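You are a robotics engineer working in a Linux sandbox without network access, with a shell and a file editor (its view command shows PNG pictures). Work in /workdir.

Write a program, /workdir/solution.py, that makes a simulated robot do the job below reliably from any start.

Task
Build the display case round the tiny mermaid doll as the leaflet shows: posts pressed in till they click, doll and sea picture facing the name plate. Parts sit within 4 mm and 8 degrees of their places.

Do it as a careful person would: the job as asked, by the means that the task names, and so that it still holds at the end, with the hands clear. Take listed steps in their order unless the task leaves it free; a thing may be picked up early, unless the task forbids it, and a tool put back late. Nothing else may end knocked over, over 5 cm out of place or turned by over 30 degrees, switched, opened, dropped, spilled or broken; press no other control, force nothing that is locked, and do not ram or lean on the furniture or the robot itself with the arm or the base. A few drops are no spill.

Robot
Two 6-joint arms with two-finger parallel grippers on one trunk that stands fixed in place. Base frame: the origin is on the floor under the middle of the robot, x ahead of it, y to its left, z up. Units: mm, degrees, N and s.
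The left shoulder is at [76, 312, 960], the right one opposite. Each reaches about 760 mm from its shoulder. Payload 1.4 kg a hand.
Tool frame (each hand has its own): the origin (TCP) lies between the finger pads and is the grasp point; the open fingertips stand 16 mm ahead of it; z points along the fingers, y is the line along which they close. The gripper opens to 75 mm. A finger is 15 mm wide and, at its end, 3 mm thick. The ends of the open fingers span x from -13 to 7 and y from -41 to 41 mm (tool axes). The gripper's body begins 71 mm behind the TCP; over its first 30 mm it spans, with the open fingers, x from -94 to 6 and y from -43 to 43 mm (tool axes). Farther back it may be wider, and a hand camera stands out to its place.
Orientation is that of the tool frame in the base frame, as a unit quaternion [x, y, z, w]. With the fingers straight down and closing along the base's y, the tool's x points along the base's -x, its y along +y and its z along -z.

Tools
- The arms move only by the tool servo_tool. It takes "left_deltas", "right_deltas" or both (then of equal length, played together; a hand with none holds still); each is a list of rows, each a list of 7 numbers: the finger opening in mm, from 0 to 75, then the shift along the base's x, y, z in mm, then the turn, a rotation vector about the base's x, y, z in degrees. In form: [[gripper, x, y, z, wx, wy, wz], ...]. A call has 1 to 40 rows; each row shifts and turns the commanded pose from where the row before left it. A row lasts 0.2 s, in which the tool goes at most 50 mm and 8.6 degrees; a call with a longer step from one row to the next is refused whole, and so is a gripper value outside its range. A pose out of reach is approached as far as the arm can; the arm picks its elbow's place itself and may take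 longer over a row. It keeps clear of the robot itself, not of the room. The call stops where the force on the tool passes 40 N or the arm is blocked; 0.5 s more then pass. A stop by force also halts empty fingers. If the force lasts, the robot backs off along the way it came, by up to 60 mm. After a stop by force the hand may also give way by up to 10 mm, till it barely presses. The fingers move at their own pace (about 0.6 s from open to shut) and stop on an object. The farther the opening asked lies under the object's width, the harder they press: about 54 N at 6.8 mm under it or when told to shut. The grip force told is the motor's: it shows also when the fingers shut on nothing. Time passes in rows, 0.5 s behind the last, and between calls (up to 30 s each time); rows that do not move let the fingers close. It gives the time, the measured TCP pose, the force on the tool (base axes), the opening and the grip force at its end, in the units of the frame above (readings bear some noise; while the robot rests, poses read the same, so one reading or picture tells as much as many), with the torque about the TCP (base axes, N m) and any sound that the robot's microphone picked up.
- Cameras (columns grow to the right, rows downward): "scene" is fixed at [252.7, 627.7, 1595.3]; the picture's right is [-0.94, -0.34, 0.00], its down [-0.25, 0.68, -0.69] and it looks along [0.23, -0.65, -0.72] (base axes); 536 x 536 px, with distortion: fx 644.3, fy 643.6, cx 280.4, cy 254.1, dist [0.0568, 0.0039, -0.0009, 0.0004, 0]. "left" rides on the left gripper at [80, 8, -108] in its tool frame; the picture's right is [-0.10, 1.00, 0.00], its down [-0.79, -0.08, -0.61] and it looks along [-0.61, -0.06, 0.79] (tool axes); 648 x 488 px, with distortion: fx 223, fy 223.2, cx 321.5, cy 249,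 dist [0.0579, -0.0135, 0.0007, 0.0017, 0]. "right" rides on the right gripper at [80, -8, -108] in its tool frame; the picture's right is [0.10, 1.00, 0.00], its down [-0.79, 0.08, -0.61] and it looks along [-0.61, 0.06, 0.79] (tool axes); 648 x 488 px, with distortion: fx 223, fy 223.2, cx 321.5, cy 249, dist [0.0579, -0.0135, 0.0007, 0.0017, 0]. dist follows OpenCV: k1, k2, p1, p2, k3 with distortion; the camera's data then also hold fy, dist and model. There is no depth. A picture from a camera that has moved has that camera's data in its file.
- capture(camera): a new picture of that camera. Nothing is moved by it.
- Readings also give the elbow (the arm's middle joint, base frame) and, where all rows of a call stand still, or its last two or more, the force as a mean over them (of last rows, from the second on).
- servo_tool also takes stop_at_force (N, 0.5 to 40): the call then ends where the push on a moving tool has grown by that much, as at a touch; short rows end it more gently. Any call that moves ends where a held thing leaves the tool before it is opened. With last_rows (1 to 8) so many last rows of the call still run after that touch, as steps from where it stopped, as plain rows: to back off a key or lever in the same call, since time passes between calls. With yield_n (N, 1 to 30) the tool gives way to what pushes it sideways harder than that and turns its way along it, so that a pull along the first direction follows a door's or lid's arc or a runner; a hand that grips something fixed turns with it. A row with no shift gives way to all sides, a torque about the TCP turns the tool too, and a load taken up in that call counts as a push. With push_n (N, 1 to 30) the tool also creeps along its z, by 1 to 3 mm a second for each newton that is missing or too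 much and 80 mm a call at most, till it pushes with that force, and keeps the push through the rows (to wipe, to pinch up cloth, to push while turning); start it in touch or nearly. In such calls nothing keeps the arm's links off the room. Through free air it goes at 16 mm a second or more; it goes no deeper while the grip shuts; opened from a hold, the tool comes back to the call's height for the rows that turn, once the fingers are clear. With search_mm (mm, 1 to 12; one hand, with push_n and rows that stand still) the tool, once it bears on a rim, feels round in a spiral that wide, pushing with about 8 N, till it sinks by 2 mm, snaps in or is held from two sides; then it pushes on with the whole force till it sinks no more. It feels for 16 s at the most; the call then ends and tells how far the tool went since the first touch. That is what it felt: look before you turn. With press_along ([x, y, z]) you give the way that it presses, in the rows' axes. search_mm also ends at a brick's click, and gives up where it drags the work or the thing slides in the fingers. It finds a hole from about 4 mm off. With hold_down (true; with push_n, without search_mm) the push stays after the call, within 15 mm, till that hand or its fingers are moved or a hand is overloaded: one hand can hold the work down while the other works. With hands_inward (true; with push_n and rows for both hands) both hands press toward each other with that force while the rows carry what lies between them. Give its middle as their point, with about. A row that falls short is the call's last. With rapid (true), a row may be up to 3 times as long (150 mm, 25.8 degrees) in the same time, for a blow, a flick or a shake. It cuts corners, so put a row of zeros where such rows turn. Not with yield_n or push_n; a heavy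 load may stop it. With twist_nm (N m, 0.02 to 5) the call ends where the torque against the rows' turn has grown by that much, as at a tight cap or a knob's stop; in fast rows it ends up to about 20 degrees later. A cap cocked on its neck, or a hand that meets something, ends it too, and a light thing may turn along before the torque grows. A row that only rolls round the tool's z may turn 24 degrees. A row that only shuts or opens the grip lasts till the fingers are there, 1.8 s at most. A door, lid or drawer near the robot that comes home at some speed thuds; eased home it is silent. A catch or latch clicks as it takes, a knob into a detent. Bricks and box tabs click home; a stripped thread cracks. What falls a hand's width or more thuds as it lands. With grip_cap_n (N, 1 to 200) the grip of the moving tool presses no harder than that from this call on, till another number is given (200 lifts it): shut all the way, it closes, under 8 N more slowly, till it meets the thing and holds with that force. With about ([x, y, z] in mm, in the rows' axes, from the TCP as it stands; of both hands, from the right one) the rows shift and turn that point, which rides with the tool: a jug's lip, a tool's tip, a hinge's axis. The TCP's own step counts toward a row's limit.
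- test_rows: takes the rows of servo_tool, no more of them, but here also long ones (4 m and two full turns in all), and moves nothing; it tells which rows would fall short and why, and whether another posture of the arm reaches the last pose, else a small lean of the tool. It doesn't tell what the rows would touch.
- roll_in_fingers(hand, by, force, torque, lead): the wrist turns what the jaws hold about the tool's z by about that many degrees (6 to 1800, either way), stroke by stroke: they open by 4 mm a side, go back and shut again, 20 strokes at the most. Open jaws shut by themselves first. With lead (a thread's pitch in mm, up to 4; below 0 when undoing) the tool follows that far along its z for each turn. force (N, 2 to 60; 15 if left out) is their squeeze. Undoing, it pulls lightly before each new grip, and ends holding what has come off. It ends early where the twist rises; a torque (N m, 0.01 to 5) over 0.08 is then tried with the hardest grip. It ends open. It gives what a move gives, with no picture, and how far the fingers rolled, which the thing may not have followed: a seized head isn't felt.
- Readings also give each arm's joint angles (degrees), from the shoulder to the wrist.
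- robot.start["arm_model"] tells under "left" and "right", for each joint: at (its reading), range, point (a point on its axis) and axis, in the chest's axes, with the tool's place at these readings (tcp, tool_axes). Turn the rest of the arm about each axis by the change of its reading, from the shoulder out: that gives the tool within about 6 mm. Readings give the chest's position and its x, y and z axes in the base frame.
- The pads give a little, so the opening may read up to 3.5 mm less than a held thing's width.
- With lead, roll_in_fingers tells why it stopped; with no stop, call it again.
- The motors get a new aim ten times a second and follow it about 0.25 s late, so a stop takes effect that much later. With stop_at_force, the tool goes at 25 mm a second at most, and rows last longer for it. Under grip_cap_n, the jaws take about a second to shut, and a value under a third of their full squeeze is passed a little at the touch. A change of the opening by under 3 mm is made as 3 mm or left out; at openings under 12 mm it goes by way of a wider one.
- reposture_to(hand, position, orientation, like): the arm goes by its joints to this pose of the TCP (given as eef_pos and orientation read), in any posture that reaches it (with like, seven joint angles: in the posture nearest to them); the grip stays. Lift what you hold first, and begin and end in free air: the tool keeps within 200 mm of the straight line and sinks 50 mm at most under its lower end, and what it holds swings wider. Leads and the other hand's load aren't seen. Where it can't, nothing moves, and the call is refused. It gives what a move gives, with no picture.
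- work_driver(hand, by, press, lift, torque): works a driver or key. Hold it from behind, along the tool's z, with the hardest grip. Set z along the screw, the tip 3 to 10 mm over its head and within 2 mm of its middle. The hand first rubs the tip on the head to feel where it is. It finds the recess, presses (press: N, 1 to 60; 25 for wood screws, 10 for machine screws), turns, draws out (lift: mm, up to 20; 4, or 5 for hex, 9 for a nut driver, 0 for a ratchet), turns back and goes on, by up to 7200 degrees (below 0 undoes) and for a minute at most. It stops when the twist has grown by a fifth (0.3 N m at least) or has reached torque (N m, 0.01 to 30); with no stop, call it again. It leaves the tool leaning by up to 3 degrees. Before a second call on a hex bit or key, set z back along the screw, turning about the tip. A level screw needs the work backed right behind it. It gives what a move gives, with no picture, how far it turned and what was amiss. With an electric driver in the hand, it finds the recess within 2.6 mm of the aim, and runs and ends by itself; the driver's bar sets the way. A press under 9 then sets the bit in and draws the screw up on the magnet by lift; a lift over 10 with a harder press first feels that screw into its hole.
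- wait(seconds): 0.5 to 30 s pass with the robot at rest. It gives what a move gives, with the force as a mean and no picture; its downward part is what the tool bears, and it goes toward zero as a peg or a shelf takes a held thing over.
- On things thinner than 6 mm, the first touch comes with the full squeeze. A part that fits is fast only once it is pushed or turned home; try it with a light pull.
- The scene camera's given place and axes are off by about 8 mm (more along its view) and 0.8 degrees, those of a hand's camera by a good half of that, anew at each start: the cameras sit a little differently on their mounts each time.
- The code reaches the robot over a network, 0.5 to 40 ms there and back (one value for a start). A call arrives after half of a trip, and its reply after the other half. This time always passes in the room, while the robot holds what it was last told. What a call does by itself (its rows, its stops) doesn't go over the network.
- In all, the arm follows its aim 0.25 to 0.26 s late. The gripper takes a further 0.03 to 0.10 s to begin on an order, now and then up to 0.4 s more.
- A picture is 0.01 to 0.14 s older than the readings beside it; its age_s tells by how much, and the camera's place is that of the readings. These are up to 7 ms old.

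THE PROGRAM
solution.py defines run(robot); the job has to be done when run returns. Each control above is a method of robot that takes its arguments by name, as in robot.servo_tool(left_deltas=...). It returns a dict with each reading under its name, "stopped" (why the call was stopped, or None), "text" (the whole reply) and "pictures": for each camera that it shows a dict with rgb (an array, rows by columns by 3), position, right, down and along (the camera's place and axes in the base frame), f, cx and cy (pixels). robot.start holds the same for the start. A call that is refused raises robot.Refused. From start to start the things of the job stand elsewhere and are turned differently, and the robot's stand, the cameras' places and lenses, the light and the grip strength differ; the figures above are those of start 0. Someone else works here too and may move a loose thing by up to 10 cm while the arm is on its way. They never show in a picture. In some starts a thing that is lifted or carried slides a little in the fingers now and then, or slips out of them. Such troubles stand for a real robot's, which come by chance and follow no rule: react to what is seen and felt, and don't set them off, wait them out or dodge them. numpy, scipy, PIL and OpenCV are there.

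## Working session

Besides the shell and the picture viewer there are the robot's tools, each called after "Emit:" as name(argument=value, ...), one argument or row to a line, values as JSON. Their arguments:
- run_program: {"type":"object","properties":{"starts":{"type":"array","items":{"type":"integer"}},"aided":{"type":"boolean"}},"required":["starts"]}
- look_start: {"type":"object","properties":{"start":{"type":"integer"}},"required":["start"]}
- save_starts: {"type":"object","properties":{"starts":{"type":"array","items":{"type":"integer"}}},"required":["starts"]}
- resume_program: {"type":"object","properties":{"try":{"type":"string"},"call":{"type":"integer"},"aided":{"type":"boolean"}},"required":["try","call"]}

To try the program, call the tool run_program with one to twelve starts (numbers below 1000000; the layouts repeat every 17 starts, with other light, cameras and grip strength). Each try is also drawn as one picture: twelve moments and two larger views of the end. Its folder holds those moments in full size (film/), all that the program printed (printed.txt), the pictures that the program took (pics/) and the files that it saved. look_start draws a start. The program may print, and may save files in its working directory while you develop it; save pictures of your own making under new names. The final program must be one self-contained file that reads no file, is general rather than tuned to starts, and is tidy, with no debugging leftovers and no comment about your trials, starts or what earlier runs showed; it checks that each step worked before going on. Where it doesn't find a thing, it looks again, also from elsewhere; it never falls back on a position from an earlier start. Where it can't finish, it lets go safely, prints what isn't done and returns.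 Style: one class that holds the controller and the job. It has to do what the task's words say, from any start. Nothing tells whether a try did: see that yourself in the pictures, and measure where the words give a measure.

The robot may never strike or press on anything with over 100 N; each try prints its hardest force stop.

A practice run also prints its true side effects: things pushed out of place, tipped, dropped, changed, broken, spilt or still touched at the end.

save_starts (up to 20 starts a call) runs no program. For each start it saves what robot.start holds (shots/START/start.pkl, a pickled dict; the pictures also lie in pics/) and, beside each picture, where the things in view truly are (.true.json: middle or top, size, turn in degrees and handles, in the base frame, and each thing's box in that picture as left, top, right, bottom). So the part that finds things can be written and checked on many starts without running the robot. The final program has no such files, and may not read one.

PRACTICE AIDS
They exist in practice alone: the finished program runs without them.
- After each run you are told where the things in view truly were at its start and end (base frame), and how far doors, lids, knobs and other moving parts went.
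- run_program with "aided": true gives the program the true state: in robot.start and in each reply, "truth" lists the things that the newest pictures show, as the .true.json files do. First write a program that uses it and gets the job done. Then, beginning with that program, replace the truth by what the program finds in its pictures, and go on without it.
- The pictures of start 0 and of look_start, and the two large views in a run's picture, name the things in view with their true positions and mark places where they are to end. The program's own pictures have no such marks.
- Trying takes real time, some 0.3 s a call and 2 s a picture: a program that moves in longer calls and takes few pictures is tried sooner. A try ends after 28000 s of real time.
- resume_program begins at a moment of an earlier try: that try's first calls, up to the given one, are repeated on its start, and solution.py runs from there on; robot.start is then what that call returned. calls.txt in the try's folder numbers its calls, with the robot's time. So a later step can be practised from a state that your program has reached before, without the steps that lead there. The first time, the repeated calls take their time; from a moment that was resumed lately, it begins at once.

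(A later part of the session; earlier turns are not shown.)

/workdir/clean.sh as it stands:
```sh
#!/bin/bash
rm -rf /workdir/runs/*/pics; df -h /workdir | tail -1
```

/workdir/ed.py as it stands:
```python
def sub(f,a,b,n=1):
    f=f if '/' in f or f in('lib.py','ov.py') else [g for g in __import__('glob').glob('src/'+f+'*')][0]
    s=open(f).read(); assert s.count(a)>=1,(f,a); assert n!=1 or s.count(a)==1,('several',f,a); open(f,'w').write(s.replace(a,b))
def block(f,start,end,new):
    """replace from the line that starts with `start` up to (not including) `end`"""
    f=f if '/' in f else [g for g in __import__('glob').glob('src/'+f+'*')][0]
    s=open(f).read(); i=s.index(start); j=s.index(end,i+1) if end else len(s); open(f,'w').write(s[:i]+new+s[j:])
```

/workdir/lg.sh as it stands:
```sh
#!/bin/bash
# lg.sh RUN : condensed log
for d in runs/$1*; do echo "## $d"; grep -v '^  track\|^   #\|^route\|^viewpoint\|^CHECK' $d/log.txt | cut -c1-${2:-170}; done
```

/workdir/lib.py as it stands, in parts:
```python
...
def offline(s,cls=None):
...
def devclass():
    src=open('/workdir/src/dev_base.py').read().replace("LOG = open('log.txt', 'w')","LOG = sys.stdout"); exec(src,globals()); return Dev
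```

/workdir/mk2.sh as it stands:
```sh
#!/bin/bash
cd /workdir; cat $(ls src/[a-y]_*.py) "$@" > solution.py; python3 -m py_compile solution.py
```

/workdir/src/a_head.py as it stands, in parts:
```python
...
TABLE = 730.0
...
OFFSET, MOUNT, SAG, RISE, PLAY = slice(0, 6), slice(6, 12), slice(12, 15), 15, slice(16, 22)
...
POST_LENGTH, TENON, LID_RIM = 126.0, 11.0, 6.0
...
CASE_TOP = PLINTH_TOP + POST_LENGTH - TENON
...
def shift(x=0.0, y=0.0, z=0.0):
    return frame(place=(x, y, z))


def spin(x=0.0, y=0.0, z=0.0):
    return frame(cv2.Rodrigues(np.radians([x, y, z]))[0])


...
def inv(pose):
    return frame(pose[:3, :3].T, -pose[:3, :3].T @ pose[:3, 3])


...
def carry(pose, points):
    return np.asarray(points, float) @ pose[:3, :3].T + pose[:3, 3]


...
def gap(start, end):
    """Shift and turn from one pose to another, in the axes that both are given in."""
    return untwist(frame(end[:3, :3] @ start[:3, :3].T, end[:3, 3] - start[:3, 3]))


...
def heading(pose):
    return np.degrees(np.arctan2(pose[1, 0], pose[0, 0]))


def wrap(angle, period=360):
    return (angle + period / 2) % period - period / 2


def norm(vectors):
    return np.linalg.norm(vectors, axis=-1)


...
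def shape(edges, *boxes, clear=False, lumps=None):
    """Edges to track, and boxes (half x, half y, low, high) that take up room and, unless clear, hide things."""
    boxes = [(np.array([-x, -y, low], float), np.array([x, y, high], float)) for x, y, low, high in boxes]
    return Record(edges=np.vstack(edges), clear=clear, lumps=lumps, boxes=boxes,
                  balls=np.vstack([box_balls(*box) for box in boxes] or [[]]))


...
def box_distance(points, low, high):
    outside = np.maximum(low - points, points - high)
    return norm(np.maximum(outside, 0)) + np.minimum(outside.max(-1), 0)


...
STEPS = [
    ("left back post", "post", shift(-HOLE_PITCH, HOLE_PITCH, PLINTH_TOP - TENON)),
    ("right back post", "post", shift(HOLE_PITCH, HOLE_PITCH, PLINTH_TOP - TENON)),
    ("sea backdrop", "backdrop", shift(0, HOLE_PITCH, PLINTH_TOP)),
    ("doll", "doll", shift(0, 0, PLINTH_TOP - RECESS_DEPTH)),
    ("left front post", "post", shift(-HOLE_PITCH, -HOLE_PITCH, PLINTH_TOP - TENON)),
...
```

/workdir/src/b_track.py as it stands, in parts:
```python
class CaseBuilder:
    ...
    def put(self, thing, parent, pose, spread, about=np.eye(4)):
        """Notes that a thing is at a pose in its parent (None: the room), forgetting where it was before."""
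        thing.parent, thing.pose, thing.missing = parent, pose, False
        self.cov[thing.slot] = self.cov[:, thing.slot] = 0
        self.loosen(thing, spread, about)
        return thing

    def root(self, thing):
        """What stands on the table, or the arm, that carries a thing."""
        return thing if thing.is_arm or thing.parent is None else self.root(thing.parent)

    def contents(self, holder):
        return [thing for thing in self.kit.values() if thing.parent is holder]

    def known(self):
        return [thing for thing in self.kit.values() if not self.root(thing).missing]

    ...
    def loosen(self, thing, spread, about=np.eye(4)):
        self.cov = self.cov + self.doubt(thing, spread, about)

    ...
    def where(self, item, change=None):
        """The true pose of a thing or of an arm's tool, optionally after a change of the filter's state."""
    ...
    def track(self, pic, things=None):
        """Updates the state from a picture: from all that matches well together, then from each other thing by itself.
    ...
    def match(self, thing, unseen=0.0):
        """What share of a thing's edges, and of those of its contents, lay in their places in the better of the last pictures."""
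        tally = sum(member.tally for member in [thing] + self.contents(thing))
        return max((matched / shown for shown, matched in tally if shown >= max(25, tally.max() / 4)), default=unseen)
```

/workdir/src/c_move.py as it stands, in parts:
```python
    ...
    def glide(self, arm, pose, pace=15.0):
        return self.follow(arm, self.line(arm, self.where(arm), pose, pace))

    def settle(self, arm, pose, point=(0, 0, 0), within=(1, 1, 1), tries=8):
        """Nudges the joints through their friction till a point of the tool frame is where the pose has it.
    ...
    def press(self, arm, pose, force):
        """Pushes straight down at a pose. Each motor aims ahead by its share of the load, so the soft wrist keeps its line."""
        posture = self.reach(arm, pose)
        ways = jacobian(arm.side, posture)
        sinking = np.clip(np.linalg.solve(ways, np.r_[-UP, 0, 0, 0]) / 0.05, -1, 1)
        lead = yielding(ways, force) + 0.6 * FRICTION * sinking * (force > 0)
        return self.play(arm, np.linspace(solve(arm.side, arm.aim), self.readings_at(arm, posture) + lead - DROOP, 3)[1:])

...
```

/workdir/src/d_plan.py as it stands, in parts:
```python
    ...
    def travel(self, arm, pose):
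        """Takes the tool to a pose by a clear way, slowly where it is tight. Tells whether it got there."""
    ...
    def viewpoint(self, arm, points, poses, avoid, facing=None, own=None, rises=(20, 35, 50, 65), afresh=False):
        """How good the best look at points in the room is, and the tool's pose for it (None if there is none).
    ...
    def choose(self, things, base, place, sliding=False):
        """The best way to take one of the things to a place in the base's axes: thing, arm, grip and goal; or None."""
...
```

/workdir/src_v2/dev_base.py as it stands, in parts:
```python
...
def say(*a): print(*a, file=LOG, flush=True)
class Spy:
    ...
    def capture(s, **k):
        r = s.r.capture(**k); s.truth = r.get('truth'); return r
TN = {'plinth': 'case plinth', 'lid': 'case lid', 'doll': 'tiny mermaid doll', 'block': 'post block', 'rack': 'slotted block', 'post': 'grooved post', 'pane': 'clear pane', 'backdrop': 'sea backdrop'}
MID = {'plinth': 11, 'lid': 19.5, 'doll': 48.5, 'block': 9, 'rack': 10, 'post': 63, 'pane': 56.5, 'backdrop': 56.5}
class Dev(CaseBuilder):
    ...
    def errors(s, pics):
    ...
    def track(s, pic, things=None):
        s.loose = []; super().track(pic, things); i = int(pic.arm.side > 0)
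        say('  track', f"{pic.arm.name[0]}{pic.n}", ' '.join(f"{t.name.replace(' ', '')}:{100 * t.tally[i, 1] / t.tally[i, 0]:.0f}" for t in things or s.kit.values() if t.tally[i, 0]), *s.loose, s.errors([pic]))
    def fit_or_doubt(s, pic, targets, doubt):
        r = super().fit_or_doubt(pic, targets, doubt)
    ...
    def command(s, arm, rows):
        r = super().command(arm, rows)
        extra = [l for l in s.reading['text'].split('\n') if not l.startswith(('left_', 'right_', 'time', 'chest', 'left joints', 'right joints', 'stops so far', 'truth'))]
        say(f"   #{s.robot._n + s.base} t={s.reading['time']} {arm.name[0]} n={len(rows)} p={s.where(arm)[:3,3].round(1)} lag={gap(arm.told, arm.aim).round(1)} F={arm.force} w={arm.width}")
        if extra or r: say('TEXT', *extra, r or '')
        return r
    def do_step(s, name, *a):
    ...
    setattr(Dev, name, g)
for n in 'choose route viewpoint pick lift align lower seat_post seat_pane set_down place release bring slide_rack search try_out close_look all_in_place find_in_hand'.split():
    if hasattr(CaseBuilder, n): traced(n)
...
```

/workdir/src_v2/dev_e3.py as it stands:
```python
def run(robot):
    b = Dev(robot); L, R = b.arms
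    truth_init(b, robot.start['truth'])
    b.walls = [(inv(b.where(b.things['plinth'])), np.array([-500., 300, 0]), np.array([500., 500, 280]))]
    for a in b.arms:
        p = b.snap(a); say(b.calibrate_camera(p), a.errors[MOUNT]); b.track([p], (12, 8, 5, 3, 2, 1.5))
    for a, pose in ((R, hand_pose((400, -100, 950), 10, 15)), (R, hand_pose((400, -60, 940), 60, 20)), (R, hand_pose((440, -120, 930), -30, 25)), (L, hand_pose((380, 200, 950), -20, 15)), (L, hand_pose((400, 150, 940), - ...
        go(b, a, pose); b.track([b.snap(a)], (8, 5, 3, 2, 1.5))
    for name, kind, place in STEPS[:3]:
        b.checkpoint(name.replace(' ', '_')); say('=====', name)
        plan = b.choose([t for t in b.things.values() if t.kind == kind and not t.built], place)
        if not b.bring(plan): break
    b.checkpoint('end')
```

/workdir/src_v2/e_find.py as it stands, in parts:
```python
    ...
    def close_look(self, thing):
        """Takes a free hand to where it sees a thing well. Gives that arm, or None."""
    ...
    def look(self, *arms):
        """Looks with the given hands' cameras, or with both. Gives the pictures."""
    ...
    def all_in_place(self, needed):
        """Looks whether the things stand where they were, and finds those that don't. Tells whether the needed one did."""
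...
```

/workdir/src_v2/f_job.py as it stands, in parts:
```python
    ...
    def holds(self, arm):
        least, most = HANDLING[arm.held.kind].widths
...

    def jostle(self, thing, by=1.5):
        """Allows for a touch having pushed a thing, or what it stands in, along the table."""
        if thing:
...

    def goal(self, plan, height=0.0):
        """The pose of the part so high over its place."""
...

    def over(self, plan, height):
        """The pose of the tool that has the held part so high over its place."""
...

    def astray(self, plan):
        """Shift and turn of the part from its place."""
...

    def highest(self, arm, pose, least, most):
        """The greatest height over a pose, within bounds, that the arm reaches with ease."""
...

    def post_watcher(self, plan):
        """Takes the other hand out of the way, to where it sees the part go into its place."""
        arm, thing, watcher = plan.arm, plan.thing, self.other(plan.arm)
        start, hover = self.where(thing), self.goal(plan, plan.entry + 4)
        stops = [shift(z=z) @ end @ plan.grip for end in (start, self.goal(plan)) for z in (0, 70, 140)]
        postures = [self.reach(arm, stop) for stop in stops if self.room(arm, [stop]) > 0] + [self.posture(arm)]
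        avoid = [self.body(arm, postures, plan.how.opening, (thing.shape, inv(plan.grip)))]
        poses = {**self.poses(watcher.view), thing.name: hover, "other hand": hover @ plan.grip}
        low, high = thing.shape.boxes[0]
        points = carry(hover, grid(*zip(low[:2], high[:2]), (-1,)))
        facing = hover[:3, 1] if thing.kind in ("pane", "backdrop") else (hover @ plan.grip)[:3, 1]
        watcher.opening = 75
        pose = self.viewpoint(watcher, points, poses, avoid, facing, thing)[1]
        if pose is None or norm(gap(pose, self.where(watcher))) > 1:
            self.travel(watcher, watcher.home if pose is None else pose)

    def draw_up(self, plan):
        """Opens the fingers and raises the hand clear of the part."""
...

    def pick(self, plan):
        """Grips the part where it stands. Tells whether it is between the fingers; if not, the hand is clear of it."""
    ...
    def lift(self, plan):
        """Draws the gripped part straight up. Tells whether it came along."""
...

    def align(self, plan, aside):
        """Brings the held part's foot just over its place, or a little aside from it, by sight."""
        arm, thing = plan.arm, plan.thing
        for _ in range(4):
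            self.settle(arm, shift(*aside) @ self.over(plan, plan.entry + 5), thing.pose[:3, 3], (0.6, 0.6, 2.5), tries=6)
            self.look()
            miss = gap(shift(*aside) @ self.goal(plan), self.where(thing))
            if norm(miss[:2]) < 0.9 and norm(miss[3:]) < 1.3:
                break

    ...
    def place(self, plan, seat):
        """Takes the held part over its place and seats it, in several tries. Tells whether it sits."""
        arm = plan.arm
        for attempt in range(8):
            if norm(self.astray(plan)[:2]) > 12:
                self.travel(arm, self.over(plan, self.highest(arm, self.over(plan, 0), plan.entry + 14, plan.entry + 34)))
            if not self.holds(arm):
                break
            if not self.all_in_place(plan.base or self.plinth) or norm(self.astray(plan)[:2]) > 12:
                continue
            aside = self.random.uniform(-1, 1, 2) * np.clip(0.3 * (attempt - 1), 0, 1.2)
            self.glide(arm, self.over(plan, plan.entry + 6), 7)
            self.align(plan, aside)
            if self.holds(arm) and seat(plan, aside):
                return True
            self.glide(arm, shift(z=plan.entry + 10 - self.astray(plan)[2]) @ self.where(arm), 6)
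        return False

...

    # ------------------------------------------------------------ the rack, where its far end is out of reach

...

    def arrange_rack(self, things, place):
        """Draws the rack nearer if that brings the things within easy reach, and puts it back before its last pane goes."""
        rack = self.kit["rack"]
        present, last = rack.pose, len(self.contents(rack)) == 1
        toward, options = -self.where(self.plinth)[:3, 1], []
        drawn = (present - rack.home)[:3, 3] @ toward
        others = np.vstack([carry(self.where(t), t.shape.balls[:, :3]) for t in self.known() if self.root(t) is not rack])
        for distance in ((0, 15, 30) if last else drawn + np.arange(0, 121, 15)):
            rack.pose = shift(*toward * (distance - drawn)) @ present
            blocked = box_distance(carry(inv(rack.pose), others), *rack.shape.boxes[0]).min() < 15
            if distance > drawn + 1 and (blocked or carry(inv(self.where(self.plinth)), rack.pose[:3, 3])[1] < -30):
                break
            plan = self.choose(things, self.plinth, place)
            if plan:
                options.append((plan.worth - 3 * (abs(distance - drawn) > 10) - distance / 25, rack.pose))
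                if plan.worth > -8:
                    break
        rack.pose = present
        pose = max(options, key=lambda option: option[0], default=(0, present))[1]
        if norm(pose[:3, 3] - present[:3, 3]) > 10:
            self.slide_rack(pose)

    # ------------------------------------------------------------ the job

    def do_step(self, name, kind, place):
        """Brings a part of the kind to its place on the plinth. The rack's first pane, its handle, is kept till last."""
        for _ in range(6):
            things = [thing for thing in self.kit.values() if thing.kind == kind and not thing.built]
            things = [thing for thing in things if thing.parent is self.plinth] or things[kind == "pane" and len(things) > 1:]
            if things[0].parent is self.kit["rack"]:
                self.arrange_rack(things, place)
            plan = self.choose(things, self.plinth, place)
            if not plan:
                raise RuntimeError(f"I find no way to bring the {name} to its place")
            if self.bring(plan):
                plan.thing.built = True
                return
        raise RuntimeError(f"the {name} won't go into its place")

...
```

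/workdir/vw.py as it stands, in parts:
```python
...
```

```bash
cd /workdir && python3 - <<'E'
from ed import *
block('f_job','    def post_watcher(self, plan):','        arm, thing, watcher','''    def post_watcher(self, plan, afresh=False):
        """Takes the other hand out of the way, to where it sees the part go into its place."""
''')
sub('f_job','pose = self.viewpoint(watcher, points, poses, avoid, facing, thing)[1]','pose = self.viewpoint(watcher, points, poses, avoid, facing, thing, afresh=afresh)[1]')
block('f_job','    def align(self, plan, aside):','    # ------------------------------------------------------------ the rack','''    def hover(self, plan, height, tries=6):
        """Nudges the held part's foot to a height over its place, or over a spot a little aside."""
        self.settle(plan.arm, shift(*plan.aside) @ self.over(plan, height), plan.thing.pose[:3, 3], (0.5, 0.5, 1.5), tries)

    def align(self, plan):
        """Brings the held part's foot just over its place by sight, and lets it creep in."""
        for height in (5, 2.5, 2.5, 2.5):
            self.hover(plan, plan.entry + height)
            self.look()
            miss = gap(shift(*plan.aside) @ self.goal(plan), self.where(plan.thing))
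            if height < 5 and norm(miss[:2]) < 1.2 and norm(miss[3:]) < 1.5:
                break
        self.hover(plan, plan.entry + 1, 4)
        self.hover(plan, plan.entry - 2, 4)

    def lower(self, plan, height, pace=4.0):
        """Lowers the held part toward a height over its place. Gives the height that it got to."""
        self.glide(plan.arm, self.over(plan, height), pace)
        self.jostle(plan.base, 0.7)
        self.look()
        return self.astray(plan)[2]

    def seat_post(self, plan):
        """Presses the tenon into its hole, ever harder while it sinks, till it clicks."""
        arm, line = plan.arm, shift(*plan.aside) @ self.over(plan, 0)
        self.clicked = False
        for force in (3, 6, 9, 12, 15, 18, 21, 24):
            height = self.astray(plan)[2]
            if self.clicked or (force > 9 and height > TENON - 5) or norm(gap(line, self.where(arm))[:2]) > 6:
                break
            if self.press(arm, shift(z=max(height - 1, 0)) @ line, force):
                break
        self.press(arm, self.where(arm), 0)
        self.jostle(plan.base, 0.7)
        return self.clicked

    def seat_pane(self, plan):
        """Slides the pane down its grooves."""
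        return all(self.lower(plan, height, 4 if height > 100 else 6) < height + 5 for height in (plan.entry - 10, 80, 50, 20, -2))

    def set_down(self, plan):
        """Lowers the part till it rests in its place."""
        return self.lower(plan, -2, 3) < 1.8

    def place(self, plan, seat, tries):
        """Takes the held part over its place and seats it, in several tries. Tells whether it sits."""
        arm = plan.arm
        for attempt in range(tries):
            if attempt % 3 == 2:
                self.post_watcher(plan, afresh=True)
            if norm(self.astray(plan)[:2]) > 12:
                self.travel(arm, self.over(plan, self.highest(arm, self.over(plan, 0), plan.entry + 14, plan.entry + 34)))
            if not self.holds(arm):
                break
            if not self.all_in_place(plan.base or self.plinth) or norm(self.astray(plan)[:2]) > 12:
                continue
            plan.aside = self.random.uniform(-1, 1, 2) * np.clip(0.15 * (attempt - 2), 0, 1)
            self.glide(arm, self.over(plan, plan.entry + 6), 7)
            self.align(plan)
            if self.holds(arm) and seat(plan):
                return True
            self.glide(arm, shift(z=plan.entry + 10 - self.astray(plan)[2]) @ self.where(arm), 6)
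        return False

    def release(self, plan):
        """Lets go of the part where it is."""
        arm, thing = plan.arm, plan.thing
        arm.held = None
        self.press(arm, self.where(arm), 0)
        self.put(thing, plan.base, plan.goal, (1, 1, 1.5, 1, 1, 3 if thing.shape.lumps else 1.5))
        self.jostle(plan.base)
        self.draw_up(plan)

    def seen_in_place(self, plan):
        """Whether the part shows in its place, from where the cameras are or else from elsewhere."""
        for attempt in range(3):
            if attempt:
                self.close_look(plan.thing)
                self.loosen(plan.thing, (1, 1, 1.5, 1, 1, 2))
            self.look()
            miss = self.astray(plan)
            if self.match(plan.thing) > 0.4 and (np.abs([norm(miss[:2]), miss[2], norm(miss[3:5]), miss[5]]) < plan.how.slack).all():
                return True
        return False

    def bring(self, plan):
        """Takes a part from where it is to its place. Tells whether it is there."""
        seat = {"post": self.seat_post, "pane": self.seat_pane, "backdrop": self.seat_pane}.get(plan.thing.kind, self.set_down)
        self.post_watcher(plan)
        if not self.pick(plan):
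            return False
        if self.lift(plan) and self.place(plan, seat, 20):
            self.release(plan)
            return self.seen_in_place(plan)
        if not self.holds(plan.arm):
            raise RuntimeError(f"the {plan.thing.kind} slipped out of the fingers")
        self.place(plan.origin, self.set_down, 8)
        self.release(plan.origin)
        return False

''')
block('f_job','    def arrange_rack(self, things, place):','    # ------------------------------------------------------------ the job','''    def arrange_rack(self, things, place):
        """Draws the rack nearer if that brings the things within easy reach, and puts it back before its last pane goes.

        Tells whether it then stands well.
        """
        rack, plinth = self.kit["rack"], self.where(self.plinth)
        present, last, options = rack.pose, len(self.contents(rack)) == 1, []
        others = np.vstack([carry(self.where(t), t.shape.balls[:, :3]) for t in self.known() if self.root(t) is not rack])
        room = lambda: box_distance(carry(inv(rack.pose), others), *rack.shape.boxes[0]).min()
        least = min(room() - 1, 16)
        for distance in (0, 15, 30) if last else range(0, 121, 15):
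            start = shift(*(rack.home - present)[:3, 3] * last) @ present
            for bearing in (0, -12, 12, -24):
                rack.pose = shift(*-distance * (plinth @ spin(z=bearing))[:3, 1]) @ start
                if room() > least and carry(inv(plinth), rack.pose[:3, 3])[1] > -30:
                    break
            else:
                if distance:
                    break
                rack.pose = start
            plan = self.choose(things, self.plinth, place)
            if plan:
                options.append((plan.worth - 3 * (distance > 0) - distance / 25, rack.pose))
                if plan.worth > -8:
                    break
        rack.pose = present
        pose = max(options, key=lambda option: option[0], default=(0, present))[1]
        return norm(pose[:3, 3] - present[:3, 3]) < 10 or self.slide_rack(pose)

''')
sub('f_job','''        for _ in range(6):
            things = [thing''','''        for attempt in range(8):
            things = [thing''')
sub('f_job','''            if things[0].parent is self.kit["rack"]:
                self.arrange_rack(things, place)
''','''            if things[0].parent is self.kit["rack"] and not self.arrange_rack(things, place) and attempt < 4:
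                continue
''')
sub('dev_base',"seat_pane set_down place release bring","seat_pane set_down place seen_in_place arrange_rack bring")
sub('dev_base','''        extra = [l for l''','''        print('J', arm.name[0], *np.r_[s.arms[0].joints, s.arms[1].joints].round(2), file=JLOG, flush=True)
        extra = [l for l''')
sub('dev_base',"LOG = open('log.txt', 'w')\n","LOG = open('log.txt', 'w')\nJLOG = open('joints.txt', 'w')\n")
sub('dev_base',"s.loose = []; super().track(pic, things); i = int(pic.arm.side > 0)\n","s.loose = []; super().track(pic, things); i = int(pic.arm.side > 0)\n        print('P', i, pic.n, *pic.arm.errors[PLAY].round(3), *np.sqrt(np.diag(s.cov)[pic.arm.slot[PLAY]]).round(3), file=JLOG, flush=True)\n")
block('dev_base','def run(robot):',None,'''def verdict(b):
    T = b.robot.capture(camera='scene').get('truth')
    if not T: return
    for a in b.arms: T = T + [t for t in b.robot.capture(camera=a.name).get('truth') if not any(u['centre'] == t['centre'] for u in T)]
    tp = [t for t in T if t['name'] == 'case plinth'][0]; TP = shift(*tp['centre'][:2], TABLE) @ spin(z=tp['yaw']); out = []; ok = True
    for name, kind, place in STEPS:
        G = TP @ place; m = carry(G, (0, 0, MID[kind])); c = [u for u in T if u['name'] == TN[kind]]
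        if not c: out.append(name + ' unseen'); continue
        u = min(c, key=lambda u: norm(m - u['centre'])); d = carry(inv(G), u['centre']) - (0, 0, MID[kind]); dy = wrap(u['yaw'] - heading(G), {'doll': 360, 'backdrop': 360, 'pane': 180}.get(kind, 90))
        bad = norm(d) > 3.5 or abs(dy) > 7 or u['tilt'] > 5; ok &= not bad
        if bad or norm(d) > 1.8 or abs(dy) > 2.5 or u['tilt'] > 1: out.append(f"{name}{d.round(1)}y{dy:.0f}t{u['tilt']}")
    say('VERDICT', 'PASS' if ok else 'FAIL', *out); print('VERDICT', 'PASS' if ok else 'FAIL', *out)
def run(robot):
    b = Dev(robot)
    try: b.run()
    except Exception: say('CRASH', traceback.format_exc()); raise
    say('END', b.reading['time'], sum(t.built for t in b.kit.values())); verdict(b)
''')
sub('lib.py','''.replace("LOG = open('log.txt', 'w')","LOG = sys.stdout")''','''.replace("JLOG = open('joints.txt', 'w')","JLOG = open('/dev/null','w')").replace("LOG = open('log.txt', 'w')","LOG = sys.stdout")''')
E
cat > t13.py <<'E'
from lib import *
class B(CaseBuilder):
    def slide_rack(s,pose):
        rack=s.kit['rack']; handle=s.contents(rack)[0]; plan=s.choose([handle],None,pose@handle.pose,sliding=True)
        d=(inv(s.plinth.pose)@pose)[:2,3]-(inv(s.plinth.pose)@rack.pose)[:2,3]
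        s.note+=f" slide{d.round()}{'' if plan else 'NOPLAN'}"
        if plan: rack.pose=pose
        return bool(plan)
    def bring(s,plan):
        s.note+=f" {plan.thing.kind[:2]}:{plan.arm.name[0]}{plan.worth:.0f}"
        s.put(plan.thing,plan.base,plan.goal,np.zeros(6)); return True
for st in map(int,sys.argv[1:]):
    b=offline(st,B); b.note=''; t=time.time()
    try:
        for step in STEPS: b.do_step(*step)
    except RuntimeError as e: b.note+=' !! '+str(e)
    print(st,b.note,f'{time.time()-t:.0f}s',flush=True)
E
(python3 t13.py 0 1 2 3 4 5 6 7 8 > o1.txt 2>&1 &) ; python3 t13.py 9 10 11 12 13 14 15 16 > o2.txt 2>&1; sleep 20; cat o1.txt o2.txt
```

```text
0  po:l-5 po:r-3 slide[ -0. -45.] ba:l-10 do:r-4 po:r-4 po:r-4 pa:l-3 pa:l-4 slide[ 0. 45.] pa:l-4 li:r-5 7s
1  po:l-4 po:l-4 slide[ -0. -60.] ba:l-16 do:l-3 po:r-5 po:r-3 pa:l-3 pa:l-4 slide[ 0. 60.] pa:l-5 li:r-6 7s
2  po:l-2 po:l-3 ba:l-4 do:l-3 po:l-4 po:l-3 pa:l-3 pa:l-3 pa:l-3 li:l-3 4s
3  po:r-4 po:r-3 slide[  0. -90.] ba:r-9 do:r-5 po:r-3 po:r-2 pa:l-4 pa:r-5 slide[ 0. 90.] pa:l-5 li:r-4 8s
4  po:r-8 po:l-4 slide[   0. -120.] ba:l-14 do:l-3 po:r-5 po:r-3 pa:l-3 pa:l-4 slide[  0. 120.] pa:l-6 li:r-5 7s
5  po:r-5 po:r-3 ba:l-13 do:l-6 po:r-3 po:r-3 pa:l-3 pa:l-5 pa:l-4 li:r-5 6s
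6  po:l-3 po:l-3 slide[  0. -30.] ba:l-14 do:l-3 po:l-4 po:l-3 pa:l-3 pa:l-3 slide[ 0. 30.] pa:l-6 li:l-5 6s
7  po:l-3 po:l-3 slide[  0. -30.] ba:l-8 do:l-3 po:l-3 po:r-3 pa:l-3 pa:l-3 slide[ 0. 30.] pa:l-4 li:l-5 6s
8  po:l-4 po:l-4 slide[  0. -90.] ba:l-12 do:l-4 po:r-5 po:r-3 pa:l-3 pa:l-4 slide[ 0. 90.] pa:l-5 li:r-5 7s
9  po:l-2 po:l-3 ba:l-3 do:l-5 po:l-3 po:l-3 pa:l-3 pa:l-3 pa:l-3 li:l-3 4s
10  po:l-5 po:r-3 slide[  0. -45.] ba:l-10 do:r-4 po:r-3 po:r-3 pa:l-3 pa:l-4 slide[ 0. 45.] pa:l-4 li:r-5 7s
11  po:l-3 po:l-3 slide[  0. -60.] ba:l-8 do:l-3 po:l-3 po:r-3 pa:l-3 pa:l-3 slide[ 0. 60.] pa:l-5 li:l-5 6s
12  po:r-5 po:r-3 slide[  0. -90.] ba:l-13 do:r-4 po:r-3 po:r-3 pa:l-4 pa:l-5 slide[ 0. 90.] pa:l-5 li:r-5 7s
13  po:r-4 po:r-3 slide[ -0. -30.] ba:l-13 do:r-3 po:r-3 po:r-2 pa:l-4 pa:l-6 slide[ 0. 30.] pa:l-4 li:r-4 8s
14  po:l-4 po:l-4 slide[  0. -45.] ba:l-13 do:l-3 po:r-5 po:r-3 pa:l-3 pa:l-4 slide[ 0. 45.] pa:l-5 li:r-5 6s
15  po:l-4 po:r-4 slide[  0. -60.] ba:l-14 do:l-4 po:r-5 po:r-3 pa:l-3 pa:l-4 slide[ 0. 60.] pa:l-5 li:r-5 6s
16  po:l-2 po:l-3 ba:l-3 do:l-3 po:l-3 po:l-3 pa:l-2 pa:l-3 pa:l-3 li:l-3 4s
```

```bash
cd /workdir && ./mk2.sh src/dev_base.py
```

```text
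(no output)
```

Emit:
run_program(
  starts=[18,19,20,21],
  aided=true,
)

```text
start 18: the program ran to its end; ended at 194 s after 143 calls; force stops 0; side effects: none; picture: runs/020_start18/film.png
truly, at the start (base frame, mm): case plinth middle [434.0, 81.0, 741.0], turned -99.0 degrees; sea backdrop middle [563.0, 211.0, 791.0], turned -110.0 degrees; clear pane middle [521.0, 227.0, 791.0], turned -110.0 degrees; clear pane middle [479.0, 243.0, 791.0], turned -110.0 degrees; clear pane middle [437.0, 258.0, 791.0], turned -110.0 degrees; tiny mermaid doll middle [359.0, -37.0, 778.0], turned -67.0 degrees; case lid middle [612.0, -35.0, 749.0], turned -97.0 degrees; grooved post middle [438.0, -33.0, 800.0], turned -99.0 degrees; grooved post middle [493.0, -41.0, 800.0], turned -99.0 degrees; grooved post middle [431.0, -76.0, 800.0], turned -99.0 degrees; grooved post middle [486.0, -85.0, 800.0], turned -99.0 degrees; post block middle [462.0, -59.0, 739.0], turned -99.0 degrees; slotted block middle [500.0, 235.0, 740.0], turned -110.0 degrees; closed laptop middle [550.0, 464.0, 738.0], turned -9.0 degrees
truly, at the end (base frame, mm): case plinth middle [434.0, 81.0, 741.0], turned -99.0 degrees; sea backdrop middle [563.0, 211.0, 791.0], turned -110.0 degrees; clear pane middle [521.0, 227.0, 791.0], turned -110.0 degrees; clear pane middle [479.0, 243.0, 791.0], turned -110.0 degrees; clear pane middle [437.0, 258.0, 791.0], turned -110.0 degrees; tiny mermaid doll middle [359.0, -37.0, 778.0], turned -67.0 degrees; case lid middle [612.0, -35.0, 749.0], turned -97.0 degrees; grooved post middle [491.0, 123.0, 804.0], turned -9.0 degrees; grooved post middle [493.0, -41.0, 800.0], turned -99.0 degrees; grooved post middle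 [475.0, 24.0, 804.0], turned -8.0 degrees; grooved post middle [486.0, -85.0, 800.0], turned -99.0 degrees; post block middle [462.0, -59.0, 739.0], turned -99.0 degrees; slotted block middle [500.0, 235.0, 740.0], turned -110.0 degrees; closed laptop middle [550.0, 464.0, 738.0], turned -9.0 degrees
Stopped: I find no way to bring the sea backdrop to its place. Not done: sea backdrop, doll, left front post, right front post, left pane, right pane, front pane, lid.
VERDICT FAIL sea backdrop[-148.6   57.1  -17.5]y-11t0 doll[128.3 -55.6 -16.5]y32t0 left front post[-0.4 99.7  0. ]y0t0 right front post[-0.1 99.4  0. ]y1t0 left pane[ 19.1 117.  -17.5]y79t0 right pane[ 63.1 207.8 -17.5]y79t0 front pane[-175.3   25.3  -17.5]y-11t0 lid[  86.7  194.  -131.5]y2t0

start 19: the program ran to its end; ended at 616 s after 601 calls; force stops 0; side effects: none; picture: runs/020_start19/film.png
truly, at the start (base frame, mm): case plinth middle [399.0, 264.0, 741.0], turned -54.0 degrees; sea backdrop middle [417.0, 474.0, 791.0], turned -58.0 degrees; clear pane middle [379.0, 450.0, 791.0], turned -58.0 degrees; clear pane middle [341.0, 426.0, 791.0], turned -58.0 degrees; clear pane middle [303.0, 402.0, 791.0], turned -58.0 degrees; tiny mermaid doll middle [418.0, 121.0, 778.0], turned -97.0 degrees; case lid middle [612.0, 303.0, 749.0], turned -54.0 degrees; grooved post middle [495.0, 209.0, 800.0], turned -79.0 degrees; grooved post middle [550.0, 219.0, 800.0], turned -79.0 degrees; grooved post middle [503.0, 166.0, 800.0], turned -79.0 degrees; grooved post middle [558.0, 176.0, 800.0], turned -79.0 degrees; slotted block middle [360.0, 438.0, 740.0], turned -58.0 degrees; post block middle [526.0, 193.0, 739.0], turned -79.0 degrees; closed laptop middle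 [211.0, 616.0, 738.0], turned 36.0 degrees
truly, at the end (base frame, mm): case plinth middle [399.0, 264.0, 741.0], turned -54.0 degrees; sea backdrop middle [440.0, 294.0, 808.0], turned -54.0 degrees; clear pane middle [370.0, 305.0, 808.0], turned 36.0 degrees; clear pane middle [359.0, 235.0, 808.0], turned -54.0 degrees; tiny mermaid doll middle [399.0, 264.0, 794.0], turned -54.0 degrees; case lid middle [399.0, 263.0, 880.0], turned -54.0 degrees; grooved post middle [410.0, 334.0, 804.0], turned 36.0 degrees; grooved post middle [329.0, 275.0, 804.0], turned -54.0 degrees; grooved post middle [469.0, 253.0, 804.0], turned -53.0 degrees; grooved post middle [388.0, 195.0, 804.0], turned -144.0 degrees; slotted block middle [361.0, 437.0, 740.0], turned -57.0 degrees; post block middle [526.0, 193.0, 739.0], turned -79.0 degrees; closed laptop middle [211.0, 616.0, 738.0], turned 36.0 degrees
The display case is built.
VERDICT PASS

start 20: the program ran to its end; ended at 840 s after 814 calls; force stops 0; side effects: none; picture: runs/020_start20/film.png
truly, at the start (base frame, mm): case plinth middle [434.0, -60.0, 741.0], turned -99.0 degrees; sea backdrop middle [598.0, 68.0, 791.0], turned -103.0 degrees; clear pane middle [554.0, 78.0, 791.0], turned -103.0 degrees; clear pane middle [511.0, 88.0, 791.0], turned -103.0 degrees; clear pane middle [467.0, 98.0, 791.0], turned -103.0 degrees; tiny mermaid doll middle [354.0, -174.0, 778.0], turned 112.0 degrees; case lid middle [612.0, -183.0, 749.0], turned -99.0 degrees; grooved post middle [438.0, -174.0, 800.0], turned -99.0 degrees; grooved post middle [493.0, -183.0, 800.0], turned -99.0 degrees; grooved post middle [431.0, -217.0, 800.0], turned -99.0 degrees; grooved post middle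 [486.0, -226.0, 800.0], turned -99.0 degrees; photo printer middle [579.0, 416.0, 783.0], turned -9.0 degrees; closed laptop middle [550.0, 322.0, 738.0], turned -9.0 degrees; mermaid doll middle [511.0, 761.0, 866.0], turned -9.0 degrees
truly, at the end (base frame, mm): case plinth middle [434.0, -60.0, 741.0], turned -99.0 degrees; sea backdrop middle [484.0, -68.0, 808.0], turned -99.0 degrees; clear pane middle [426.0, -110.0, 808.0], turned 171.0 degrees; clear pane middle [441.0, -11.0, 808.0], turned -9.0 degrees; clear pane middle [385.0, -52.0, 808.0], turned -99.0 degrees; tiny mermaid doll middle [434.0, -60.0, 794.0], turned -99.0 degrees; case lid middle [435.0, -60.0, 880.0], turned -99.0 degrees; grooved post middle [491.0, -18.0, 804.0], turned 171.0 degrees; grooved post middle [392.0, -3.0, 804.0], turned -99.0 degrees; grooved post middle [475.0, -117.0, 804.0], turned -99.0 degrees; grooved post middle [377.0, -102.0, 804.0], turned -99.0 degrees; photo printer middle [579.0, 416.0, 783.0], turned -9.0 degrees; closed laptop middle [550.0, 322.0, 738.0], turned -9.0 degrees; mermaid doll middle [511.0, 761.0, 866.0], turned -9.0 degrees
The display case is built.
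VERDICT PASS

start 21: the program ran to its end; ended at 1698 s after 1824 calls; force stops 0; side effects: none; picture: runs/020_start21/film.png
truly, at the start (base frame, mm): case plinth middle [434.0, 81.0, 741.0], turned -99.0 degrees; sea backdrop middle [624.0, 210.0, 791.0], turned -103.0 degrees; clear pane middle [580.0, 221.0, 791.0], turned -103.0 degrees; clear pane middle [537.0, 231.0, 791.0], turned -103.0 degrees; clear pane middle [493.0, 241.0, 791.0], turned -103.0 degrees; tiny mermaid doll middle [363.0, -43.0, 778.0], turned -69.0 degrees; case lid middle [608.0, -35.0, 749.0], turned -104.0 degrees; grooved post middle [445.0, -21.0, 800.0], turned -131.0 degrees; grooved post middle [487.0, -58.0, 800.0], turned -131.0 degrees; grooved post middle [416.0, -54.0, 800.0], turned -131.0 degrees; grooved post middle [459.0, -91.0, 800.0], turned -131.0 degrees; post block middle [452.0, -56.0, 739.0], turned -131.0 degrees; slotted block middle [558.0, 226.0, 740.0], turned -103.0 degrees; closed laptop middle [550.0, 464.0, 738.0], turned -9.0 degrees; photo printer middle [579.0, 557.0, 783.0], turned -9.0 degrees
truly, at the end (base frame, mm): case plinth middle [433.0, 81.0, 741.0], turned -99.0 degrees; sea backdrop middle [483.0, 73.0, 808.0], turned -99.0 degrees; clear pane middle [442.0, 130.0, 808.0], turned 171.0 degrees; clear pane middle [426.0, 32.0, 808.0], turned 171.0 degrees; clear pane middle [385.0, 89.0, 808.0], turned 81.0 degrees; tiny mermaid doll middle [434.0, 81.0, 794.0], turned -98.0 degrees; case lid middle [434.0, 82.0, 880.0], turned -99.0 degrees; grooved post middle [392.0, 138.0, 804.0], turned -97.0 degrees; grooved post middle [491.0, 123.0, 804.0], turned -97.0 degrees; grooved post middle [475.0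, 24.0, 804.0], turned -99.0 degrees; grooved post middle [376.0, 40.0, 804.0], turned -98.0 degrees; post block middle [452.0, -55.0, 739.0], turned -131.0 degrees; slotted block middle [556.0, 226.0, 740.0], turned -104.0 degrees; closed laptop middle [550.0, 464.0, 738.0], turned -9.0 degrees; photo printer middle [579.0, 557.0, 783.0], turned -9.0 degrees
The display case is built.
VERDICT PASS
```

```bash
cd /workdir && ./clean.sh && ./lg.sh 020_start18 150 | tail -42
```

```text
/dev/vda        252G  4.2G   78G   6% /
search((pic3,pic4,pic5,pic6,pic7,pic8,pic9),block) -> ([459.1 -71.6 730. ]y79,0.65) cpu5 
close_look(block) -> right cpu1 
search((pic3,pic4,pic5,pic6,pic7,pic8,pic9,pic10),block,[459.1 -71.6 730. ]y79,35) -> ([461.1 -72.  730. ]y79,0.64) cpu6 
try_out(block,[461.1 -72.  730. ]y79,(pic10)) -> True cpu0 
===== left back post 52.5
choose((post 0,post 1,post 2,post 3),plinth,[-50.  50.  11.]y0) -> [post 3 left az180 ln25 x0 z108 rooms [18. 33.] clear 17 worth -4.1] cpu0 
all_in_place(post 3) -> True cpu0 
pick() -> True cpu1 astray [ 27.7 162.3  -4.5   0.1   0.4 -90.1]
lift() -> True cpu0 astray [ 29.5 161.3  52.5  -0.1  -0.9 -90.4]
all_in_place(plinth) -> True cpu0 
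align() -> None cpu1 astray [ 0.2 -0.4 10.2 -0.  -0.2  0.2]
TEXT heard: snap 
seat_post() -> True cpu0 astray [-0.1 -1.2  0.5 -0.1 -0.4  0.3]
place(g,20) -> True cpu1 astray [-0.1 -1.2  0.5 -0.1 -0.4  0.3]
seen_in_place() -> True cpu0 astray [-0.2 -0.1  0.   0.1  0.   0.5]
bring() -> True cpu3 astray [-0.2 -0.1  0.   0.1  0.   0.5]
===== right back post 110.9
choose((post 0,post 1,post 2),plinth,[50. 50. 11.]y0) -> [post 1 right az-90 ln30 x0 z108 rooms [42. 24.] clear 29 worth -4.1] cpu0 
all_in_place(post 1) -> True cpu0 
pick() -> True cpu1 astray [ 27.7 106.9  -4.5  -0.4  -0.4 -90.2]
lift() -> True cpu0 astray [ 28.7 108.4 151.3  -0.4  -0.5 -90. ]
all_in_place(plinth) -> True cpu0 
align() -> None cpu1 astray [-1.3 -1.8 10.4 -0.5  0.5 -0.1]
seat_post() -> False cpu0 astray [-1.6 -2.2 11.5 -0.5  0.6 -0.1]
all_in_place(plinth) -> True cpu0 
align() -> None cpu1 astray [ 0.3 -0.2  9.3 -0.1  0.1  0. ]
TEXT heard: snap 
seat_post() -> True cpu0 astray [ 1.5 -2.   1.3 -0.2  0.1  0.1]
place(g,20) -> True cpu3 astray [ 1.5 -2.   1.3 -0.2  0.1  0.1]
seen_in_place() -> True cpu1 astray [-0.2  0.2 -0.   0.2 -0.1 -0.6]
bring() -> True cpu5 astray [-0.2  0.2 -0.   0.2 -0.1 -0.6]
===== sea backdrop 182.8
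choose((backdrop),plinth,[ 0. 50. 22.]y0) -> None cpu0 
choose((backdrop),plinth,[ 0. 50. 22.]y0) -> None cpu0 
choose((backdrop),plinth,[ 0. 50. 22.]y0) -> None cpu0 
choose((backdrop),plinth,[ 0. 50. 22.]y0) -> None cpu0 
choose((backdrop),plinth,[ 0. 50. 22.]y0) -> None cpu0 
choose((backdrop),plinth,[ 0. 50. 22.]y0) -> None cpu0 
arrange_rack((backdrop),[ 0. 50. 22.]y0) -> True cpu2 
choose((backdrop),plinth,[ 0. 50. 22.]y0) -> None cpu0 
END 194.1 2
VERDICT FAIL sea backdrop[-148.6   57.1  -17.5]y-11t0 doll[128.3 -55.6 -16.5]y32t0 left front post[-0.4 99.7  0. ]y0t0 right front post[-0.1 99.4  0. 
```

```bash
cd /workdir && cat > sm.py <<'E'
# sm.py RUN : one line per step
import sys,glob,re
for d in sorted(glob.glob(f'runs/{sys.argv[1]}*')):
    print('##',d); line=''; n=0
    for l in open(d+'/log.txt'):
        ok='-> True' in l
        if l.startswith('====='): print(line); line=l[6:].strip()+': '
        elif l.startswith('pick('): line+='P' if ok else 'p'
        elif l.startswith(('seat_','set_down')): line+='S' if ok else 's'
        elif l.startswith('slide_rack'): line+='R' if ok else 'r'
        elif l.startswith('seen_in'): line+='V' if ok else 'v'
        elif l.startswith('lift') and not ok: line+='l'
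        elif l.startswith('all_in_place') and not ok: line+='m'
        elif l.startswith('search'): line+='?'
        elif l.startswith('close_look'): line+='c'
        elif l.startswith('route') and '-> None' in l: line+='x'
        elif l.startswith('choose') and '-> None' in l: line+='-'
        elif l.startswith('  track'): line+='o'*(' OFF ' in l)+'L'*('LOOSE' in l)
        elif l.startswith('TEXT') and 'snap' not in l: line+=' ['+l[5:70].strip()+'] '
        elif l.startswith(('TRUE','END','VERD','CRASH')): line+='\n   '+l.strip()[:200]+'\n   '
    print(line)
E
python3 sm.py 020 | grep -v '^ *$'
```

```text
## runs/020_start18
???c??c??c??c?
left back post 52.5: PSV
right back post 110.9: LPLsSLLV
sea backdrop 182.8: -------
   END 194.1 2
   VERDICT FAIL sea backdrop[-148.6   57.1  -17.5]y-11t0 doll[128.3 -55.6 -16.5]y32t0 left front post[-0.4 99.7  0. ]y0t0 right front post[-0.1 99.4  0. ]y1t0 left pane[ 19.1 117.  -17.5]y79t0 right pane
## runs/020_start19
???c??c?o?cL??cL?
left back post 55.2: PLSV
right back post 111.9: oLLoPoooLoLSV
sea backdrop 162.2: LLPLLSV
doll 220.8: PLSV
left front post 264.1: LPSV
right front post 313.9: PSV
left pane 365.2: PLLSV
right pane 428.0: LPLLLSV
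front pane 483.0: PLRPLSV
lid 571.8: PLSV
   END 615.6 10
   VERDICT PASS
## runs/020_start20
???c??c??c??cL?
left back post 54.0: LLPSoLoV
right back post 117.8: LPLSV
sea backdrop 157.4: --LLLPLLooooLLr-LLLP
   TRUE MOVE sea backdrop [569.0, 73.0, 791.0] -103.0 -> [559.0, 75.0, 791.0] -103.0 0
   TRUE MOVE slotted block [503.0, 88.0, 740.0] -103.0 -> [493.0, 90.0, 740.0] -103.0 0
   TRUE MOVE sea backdrop [559.0, 75.0, 791.0] -103.0 -> [543.0, 80.0, 791.0] -103.0 0
   TRUE MOVE slotted block [493.0, 90.0, 740.0] -103.0 -> [477.0, 95.0, 740.0] -103.0 0
   TRUE MOVE sea backdrop [543.0, 80.0, 791.0] -103.0 -> [528.0, 82.0, 791.0] -103.0 0
   TRUE MOVE slotted block [477.0, 95.0, 740.0] -103.0 -> [462.0, 97.0, 740.0] -103.0 0
   TRUE MOVE sea backdrop [528.0, 82.0, 791.0] -103.0 -> [513.0, 84.0, 791.0] -103.0 0
   TRUE MOVE slotted block [462.0, 97.0, 740.0] -103.0 -> [447.0, 100.0, 740.0] -103.0 0
   TRUE MOVE sea backdrop [513.0, 84.0, 791.0] -103.0 -> [499.0, 86.0, 791.0] -103.0 0
   TRUE MOVE slotted block [447.0, 100.0, 740.0] -103.0 -> [433.0, 102.0, 740.0] -103.0 0
   LRLLLPLLsLsLLSV
doll 351.5: LPLSV
left front post 403.8: LLPLLSV
right front post 461.9: PLSV
left pane 500.4: PLLSV
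right pane 565.3: PLSV
front pane 621.2: PLLrP
   TRUE MOVE slotted block [435.0, 101.0, 740.0] -103.0 -> [445.0, 100.0, 740.0] -103.0 0
   TRUE MOVE slotted block [445.0, 100.0, 740.0] -103.0 -> [453.0, 98.0, 740.0] -103.0 0
   TRUE MOVE slotted block [453.0, 98.0, 740.0] -103.0 -> [463.0, 97.0, 740.0] -103.0 0
   TRUE MOVE slotted block [463.0, 97.0, 740.0] -103.0 -> [472.0, 96.0, 740.0] -103.0 0
   TRUE MOVE slotted block [472.0, 96.0, 740.0] -103.0 -> [482.0, 95.0, 740.0] -103.0 0
   TRUE MOVE slotted block [482.0, 95.0, 740.0] -103.0 -> [491.0, 94.0, 740.0] -103.0 0
   LL
   TRUE MOVE slotted block [491.0, 94.0, 740.0] -103.0 -> [500.0, 92.0, 740.0] -103.0 0
   oo
   TRUE MOVE slotted block [500.0, 92.0, 740.0] -103.0 -> [509.0, 91.0, 740.0] -103.0 0
   oooLoroLoooP
   TRUE MOVE slotted block [509.0, 91.0, 740.0] -103.0 -> [516.0, 89.0, 740.0] -103.0 0
   ooooooooLooooRoLPLLLLLLLLLLLLSV
lid 789.3: PLSV
   END 839.6 10
   VERDICT PASS
## runs/020_start21
???c??c??c??cL?oL
left back post 52.6: oLPLLLsSoLV
right back post 147.4: oooLoLoPoLLLLsSLV
sea backdrop 232.9: ------LPLoLLLooLLoLLLooLoLoLooLoor-----ooLoooLP
   TRUE MOVE sea backdrop [599.0, 214.0, 791.0] -103.0 -> [589.0, 216.0, 791.0] -103.0 0
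   TRUE MOVE slotted block [533.0, 229.0, 740.0] -103.0 -> [522.0, 231.0, 740.0] -103.0 0
   ooL
   TRUE MOVE sea backdrop [589.0, 216.0, 791.0] -103.0 -> [571.0, 219.0, 791.0] -103.0 0
   TRUE MOVE slotted block [522.0, 231.0, 740.0] -103.0 -> [505.0, 235.0, 740.0] -103.0 0
   Lo
   TRUE MOVE sea backdrop [571.0, 219.0, 791.0] -103.0 -> [557.0, 221.0, 791.0] -103.0 0
   TRUE MOVE slotted block [505.0, 235.0, 740.0] -103.0 -> [491.0, 236.0, 740.0] -103.0 0
   LoL
   TRUE MOVE sea backdrop [557.0, 221.0, 791.0] -103.0 -> [540.0, 225.0, 791.0] -103.0 0
   TRUE MOVE slotted block [491.0, 236.0, 740.0] -103.0 -> [473.0, 240.0, 740.0] -103.0 0
   oL
   TRUE MOVE sea backdrop [540.0, 225.0, 791.0] -103.0 -> [527.0, 227.0, 791.0] -103.0 0
   TRUE MOVE slotted block [473.0, 240.0, 740.0] -103.0 -> [460.0, 242.0, 740.0] -103.0 0
   o
   TRUE MOVE sea backdrop [527.0, 227.0, 791.0] -103.0 -> [511.0, 230.0, 791.0] -103.0 0
   TRUE MOVE slotted block [460.0, 242.0, 740.0] -103.0 -> [444.0, 245.0, 740.0] -103.0 0
   oL
   TRUE MOVE sea backdrop [511.0, 230.0, 791.0] -103.0 -> [498.0, 231.0, 791.0] -103.0 0
   TRUE MOVE slotted block [444.0, 245.0, 740.0] -103.0 -> [432.0, 246.0, 740.0] -103.0 0
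   oLLoLRoLoLoPLLLLLSV
doll 379.2: LLPLLSLV
left front post 436.0: LPoLLLSLLV
right front post 488.6: LPLsSV
left pane 564.1: LLPoLSV
right pane 623.1: LPLLLLLLLLLLoLSooV
front pane 675.4: LoLLoPoooooooooooroLoPoL
   TRUE MOVE slotted block [433.0, 245.0, 740.0] -103.0 -> [444.0, 243.0, 740.0] -104.0 0
   o
   TRUE MOVE slotted block [444.0, 243.0, 740.0] -104.0 -> [452.0, 242.0, 740.0] -103.0 0
   oL
   TRUE MOVE slotted block [452.0, 242.0, 740.0] -103.0 -> [464.0, 241.0, 740.0] -104.0 0
   o
   TRUE MOVE slotted block [464.0, 241.0, 740.0] -104.0 -> [475.0, 240.0, 740.0] -103.0 0
   oo
   TRUE MOVE slotted block [475.0, 240.0, 740.0] -103.0 -> [482.0, 239.0, 740.0] -103.0 0
   oo
   TRUE MOVE slotted block [482.0, 239.0, 740.0] -103.0 -> [494.0, 237.0, 740.0] -104.0 0
   LL
   TRUE MOVE slotted block [494.0, 237.0, 740.0] -104.0 -> [506.0, 236.0, 740.0] -103.0 0
   TRUE MOVE slotted block [506.0, 236.0, 740.0] -103.0 -> [515.0, 235.0, 740.0] -103.0 0
   TRUE MOVE slotted block [515.0, 235.0, 740.0] -103.0 -> [523.0, 233.0, 740.0] -103.0 0
   LLrLLP
   TRUE MOVE slotted block [525.0, 233.0, 740.0] -103.0 -> [534.0, 231.0, 740.0] -104.0 0
   TRUE MOVE slotted block [534.0, 231.0, 740.0] -104.0 -> [544.0, 229.0, 740.0] -104.0 0
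   TRUE MOVE slotted block [544.0, 229.0, 740.0] -104.0 -> [556.0, 226.0, 740.0] -104.0 0
   oLoLRoLooLooPoooLoLoLoLoLoLoLoLoLosoLoooLoLoLoosoLoLooLoLoLoLosoooLoLoLoLoLoLoLosoLooLoLoooLoLoLoLLLsLsLsLsooLoooLssooLsLLoLoLoooooLsLLLosoooooooooooosoLLLsLLLLssoLoLooLoooooooLosoooooooLsoLooooooooLLosoLoosooLooooLoLoLsooLoLoLLoooLooLooSLLPLLLLLLSV
lid 1593.2: LLPoLLLsoLsLSV
   END 1697.8 10
   VERDICT PASS
```

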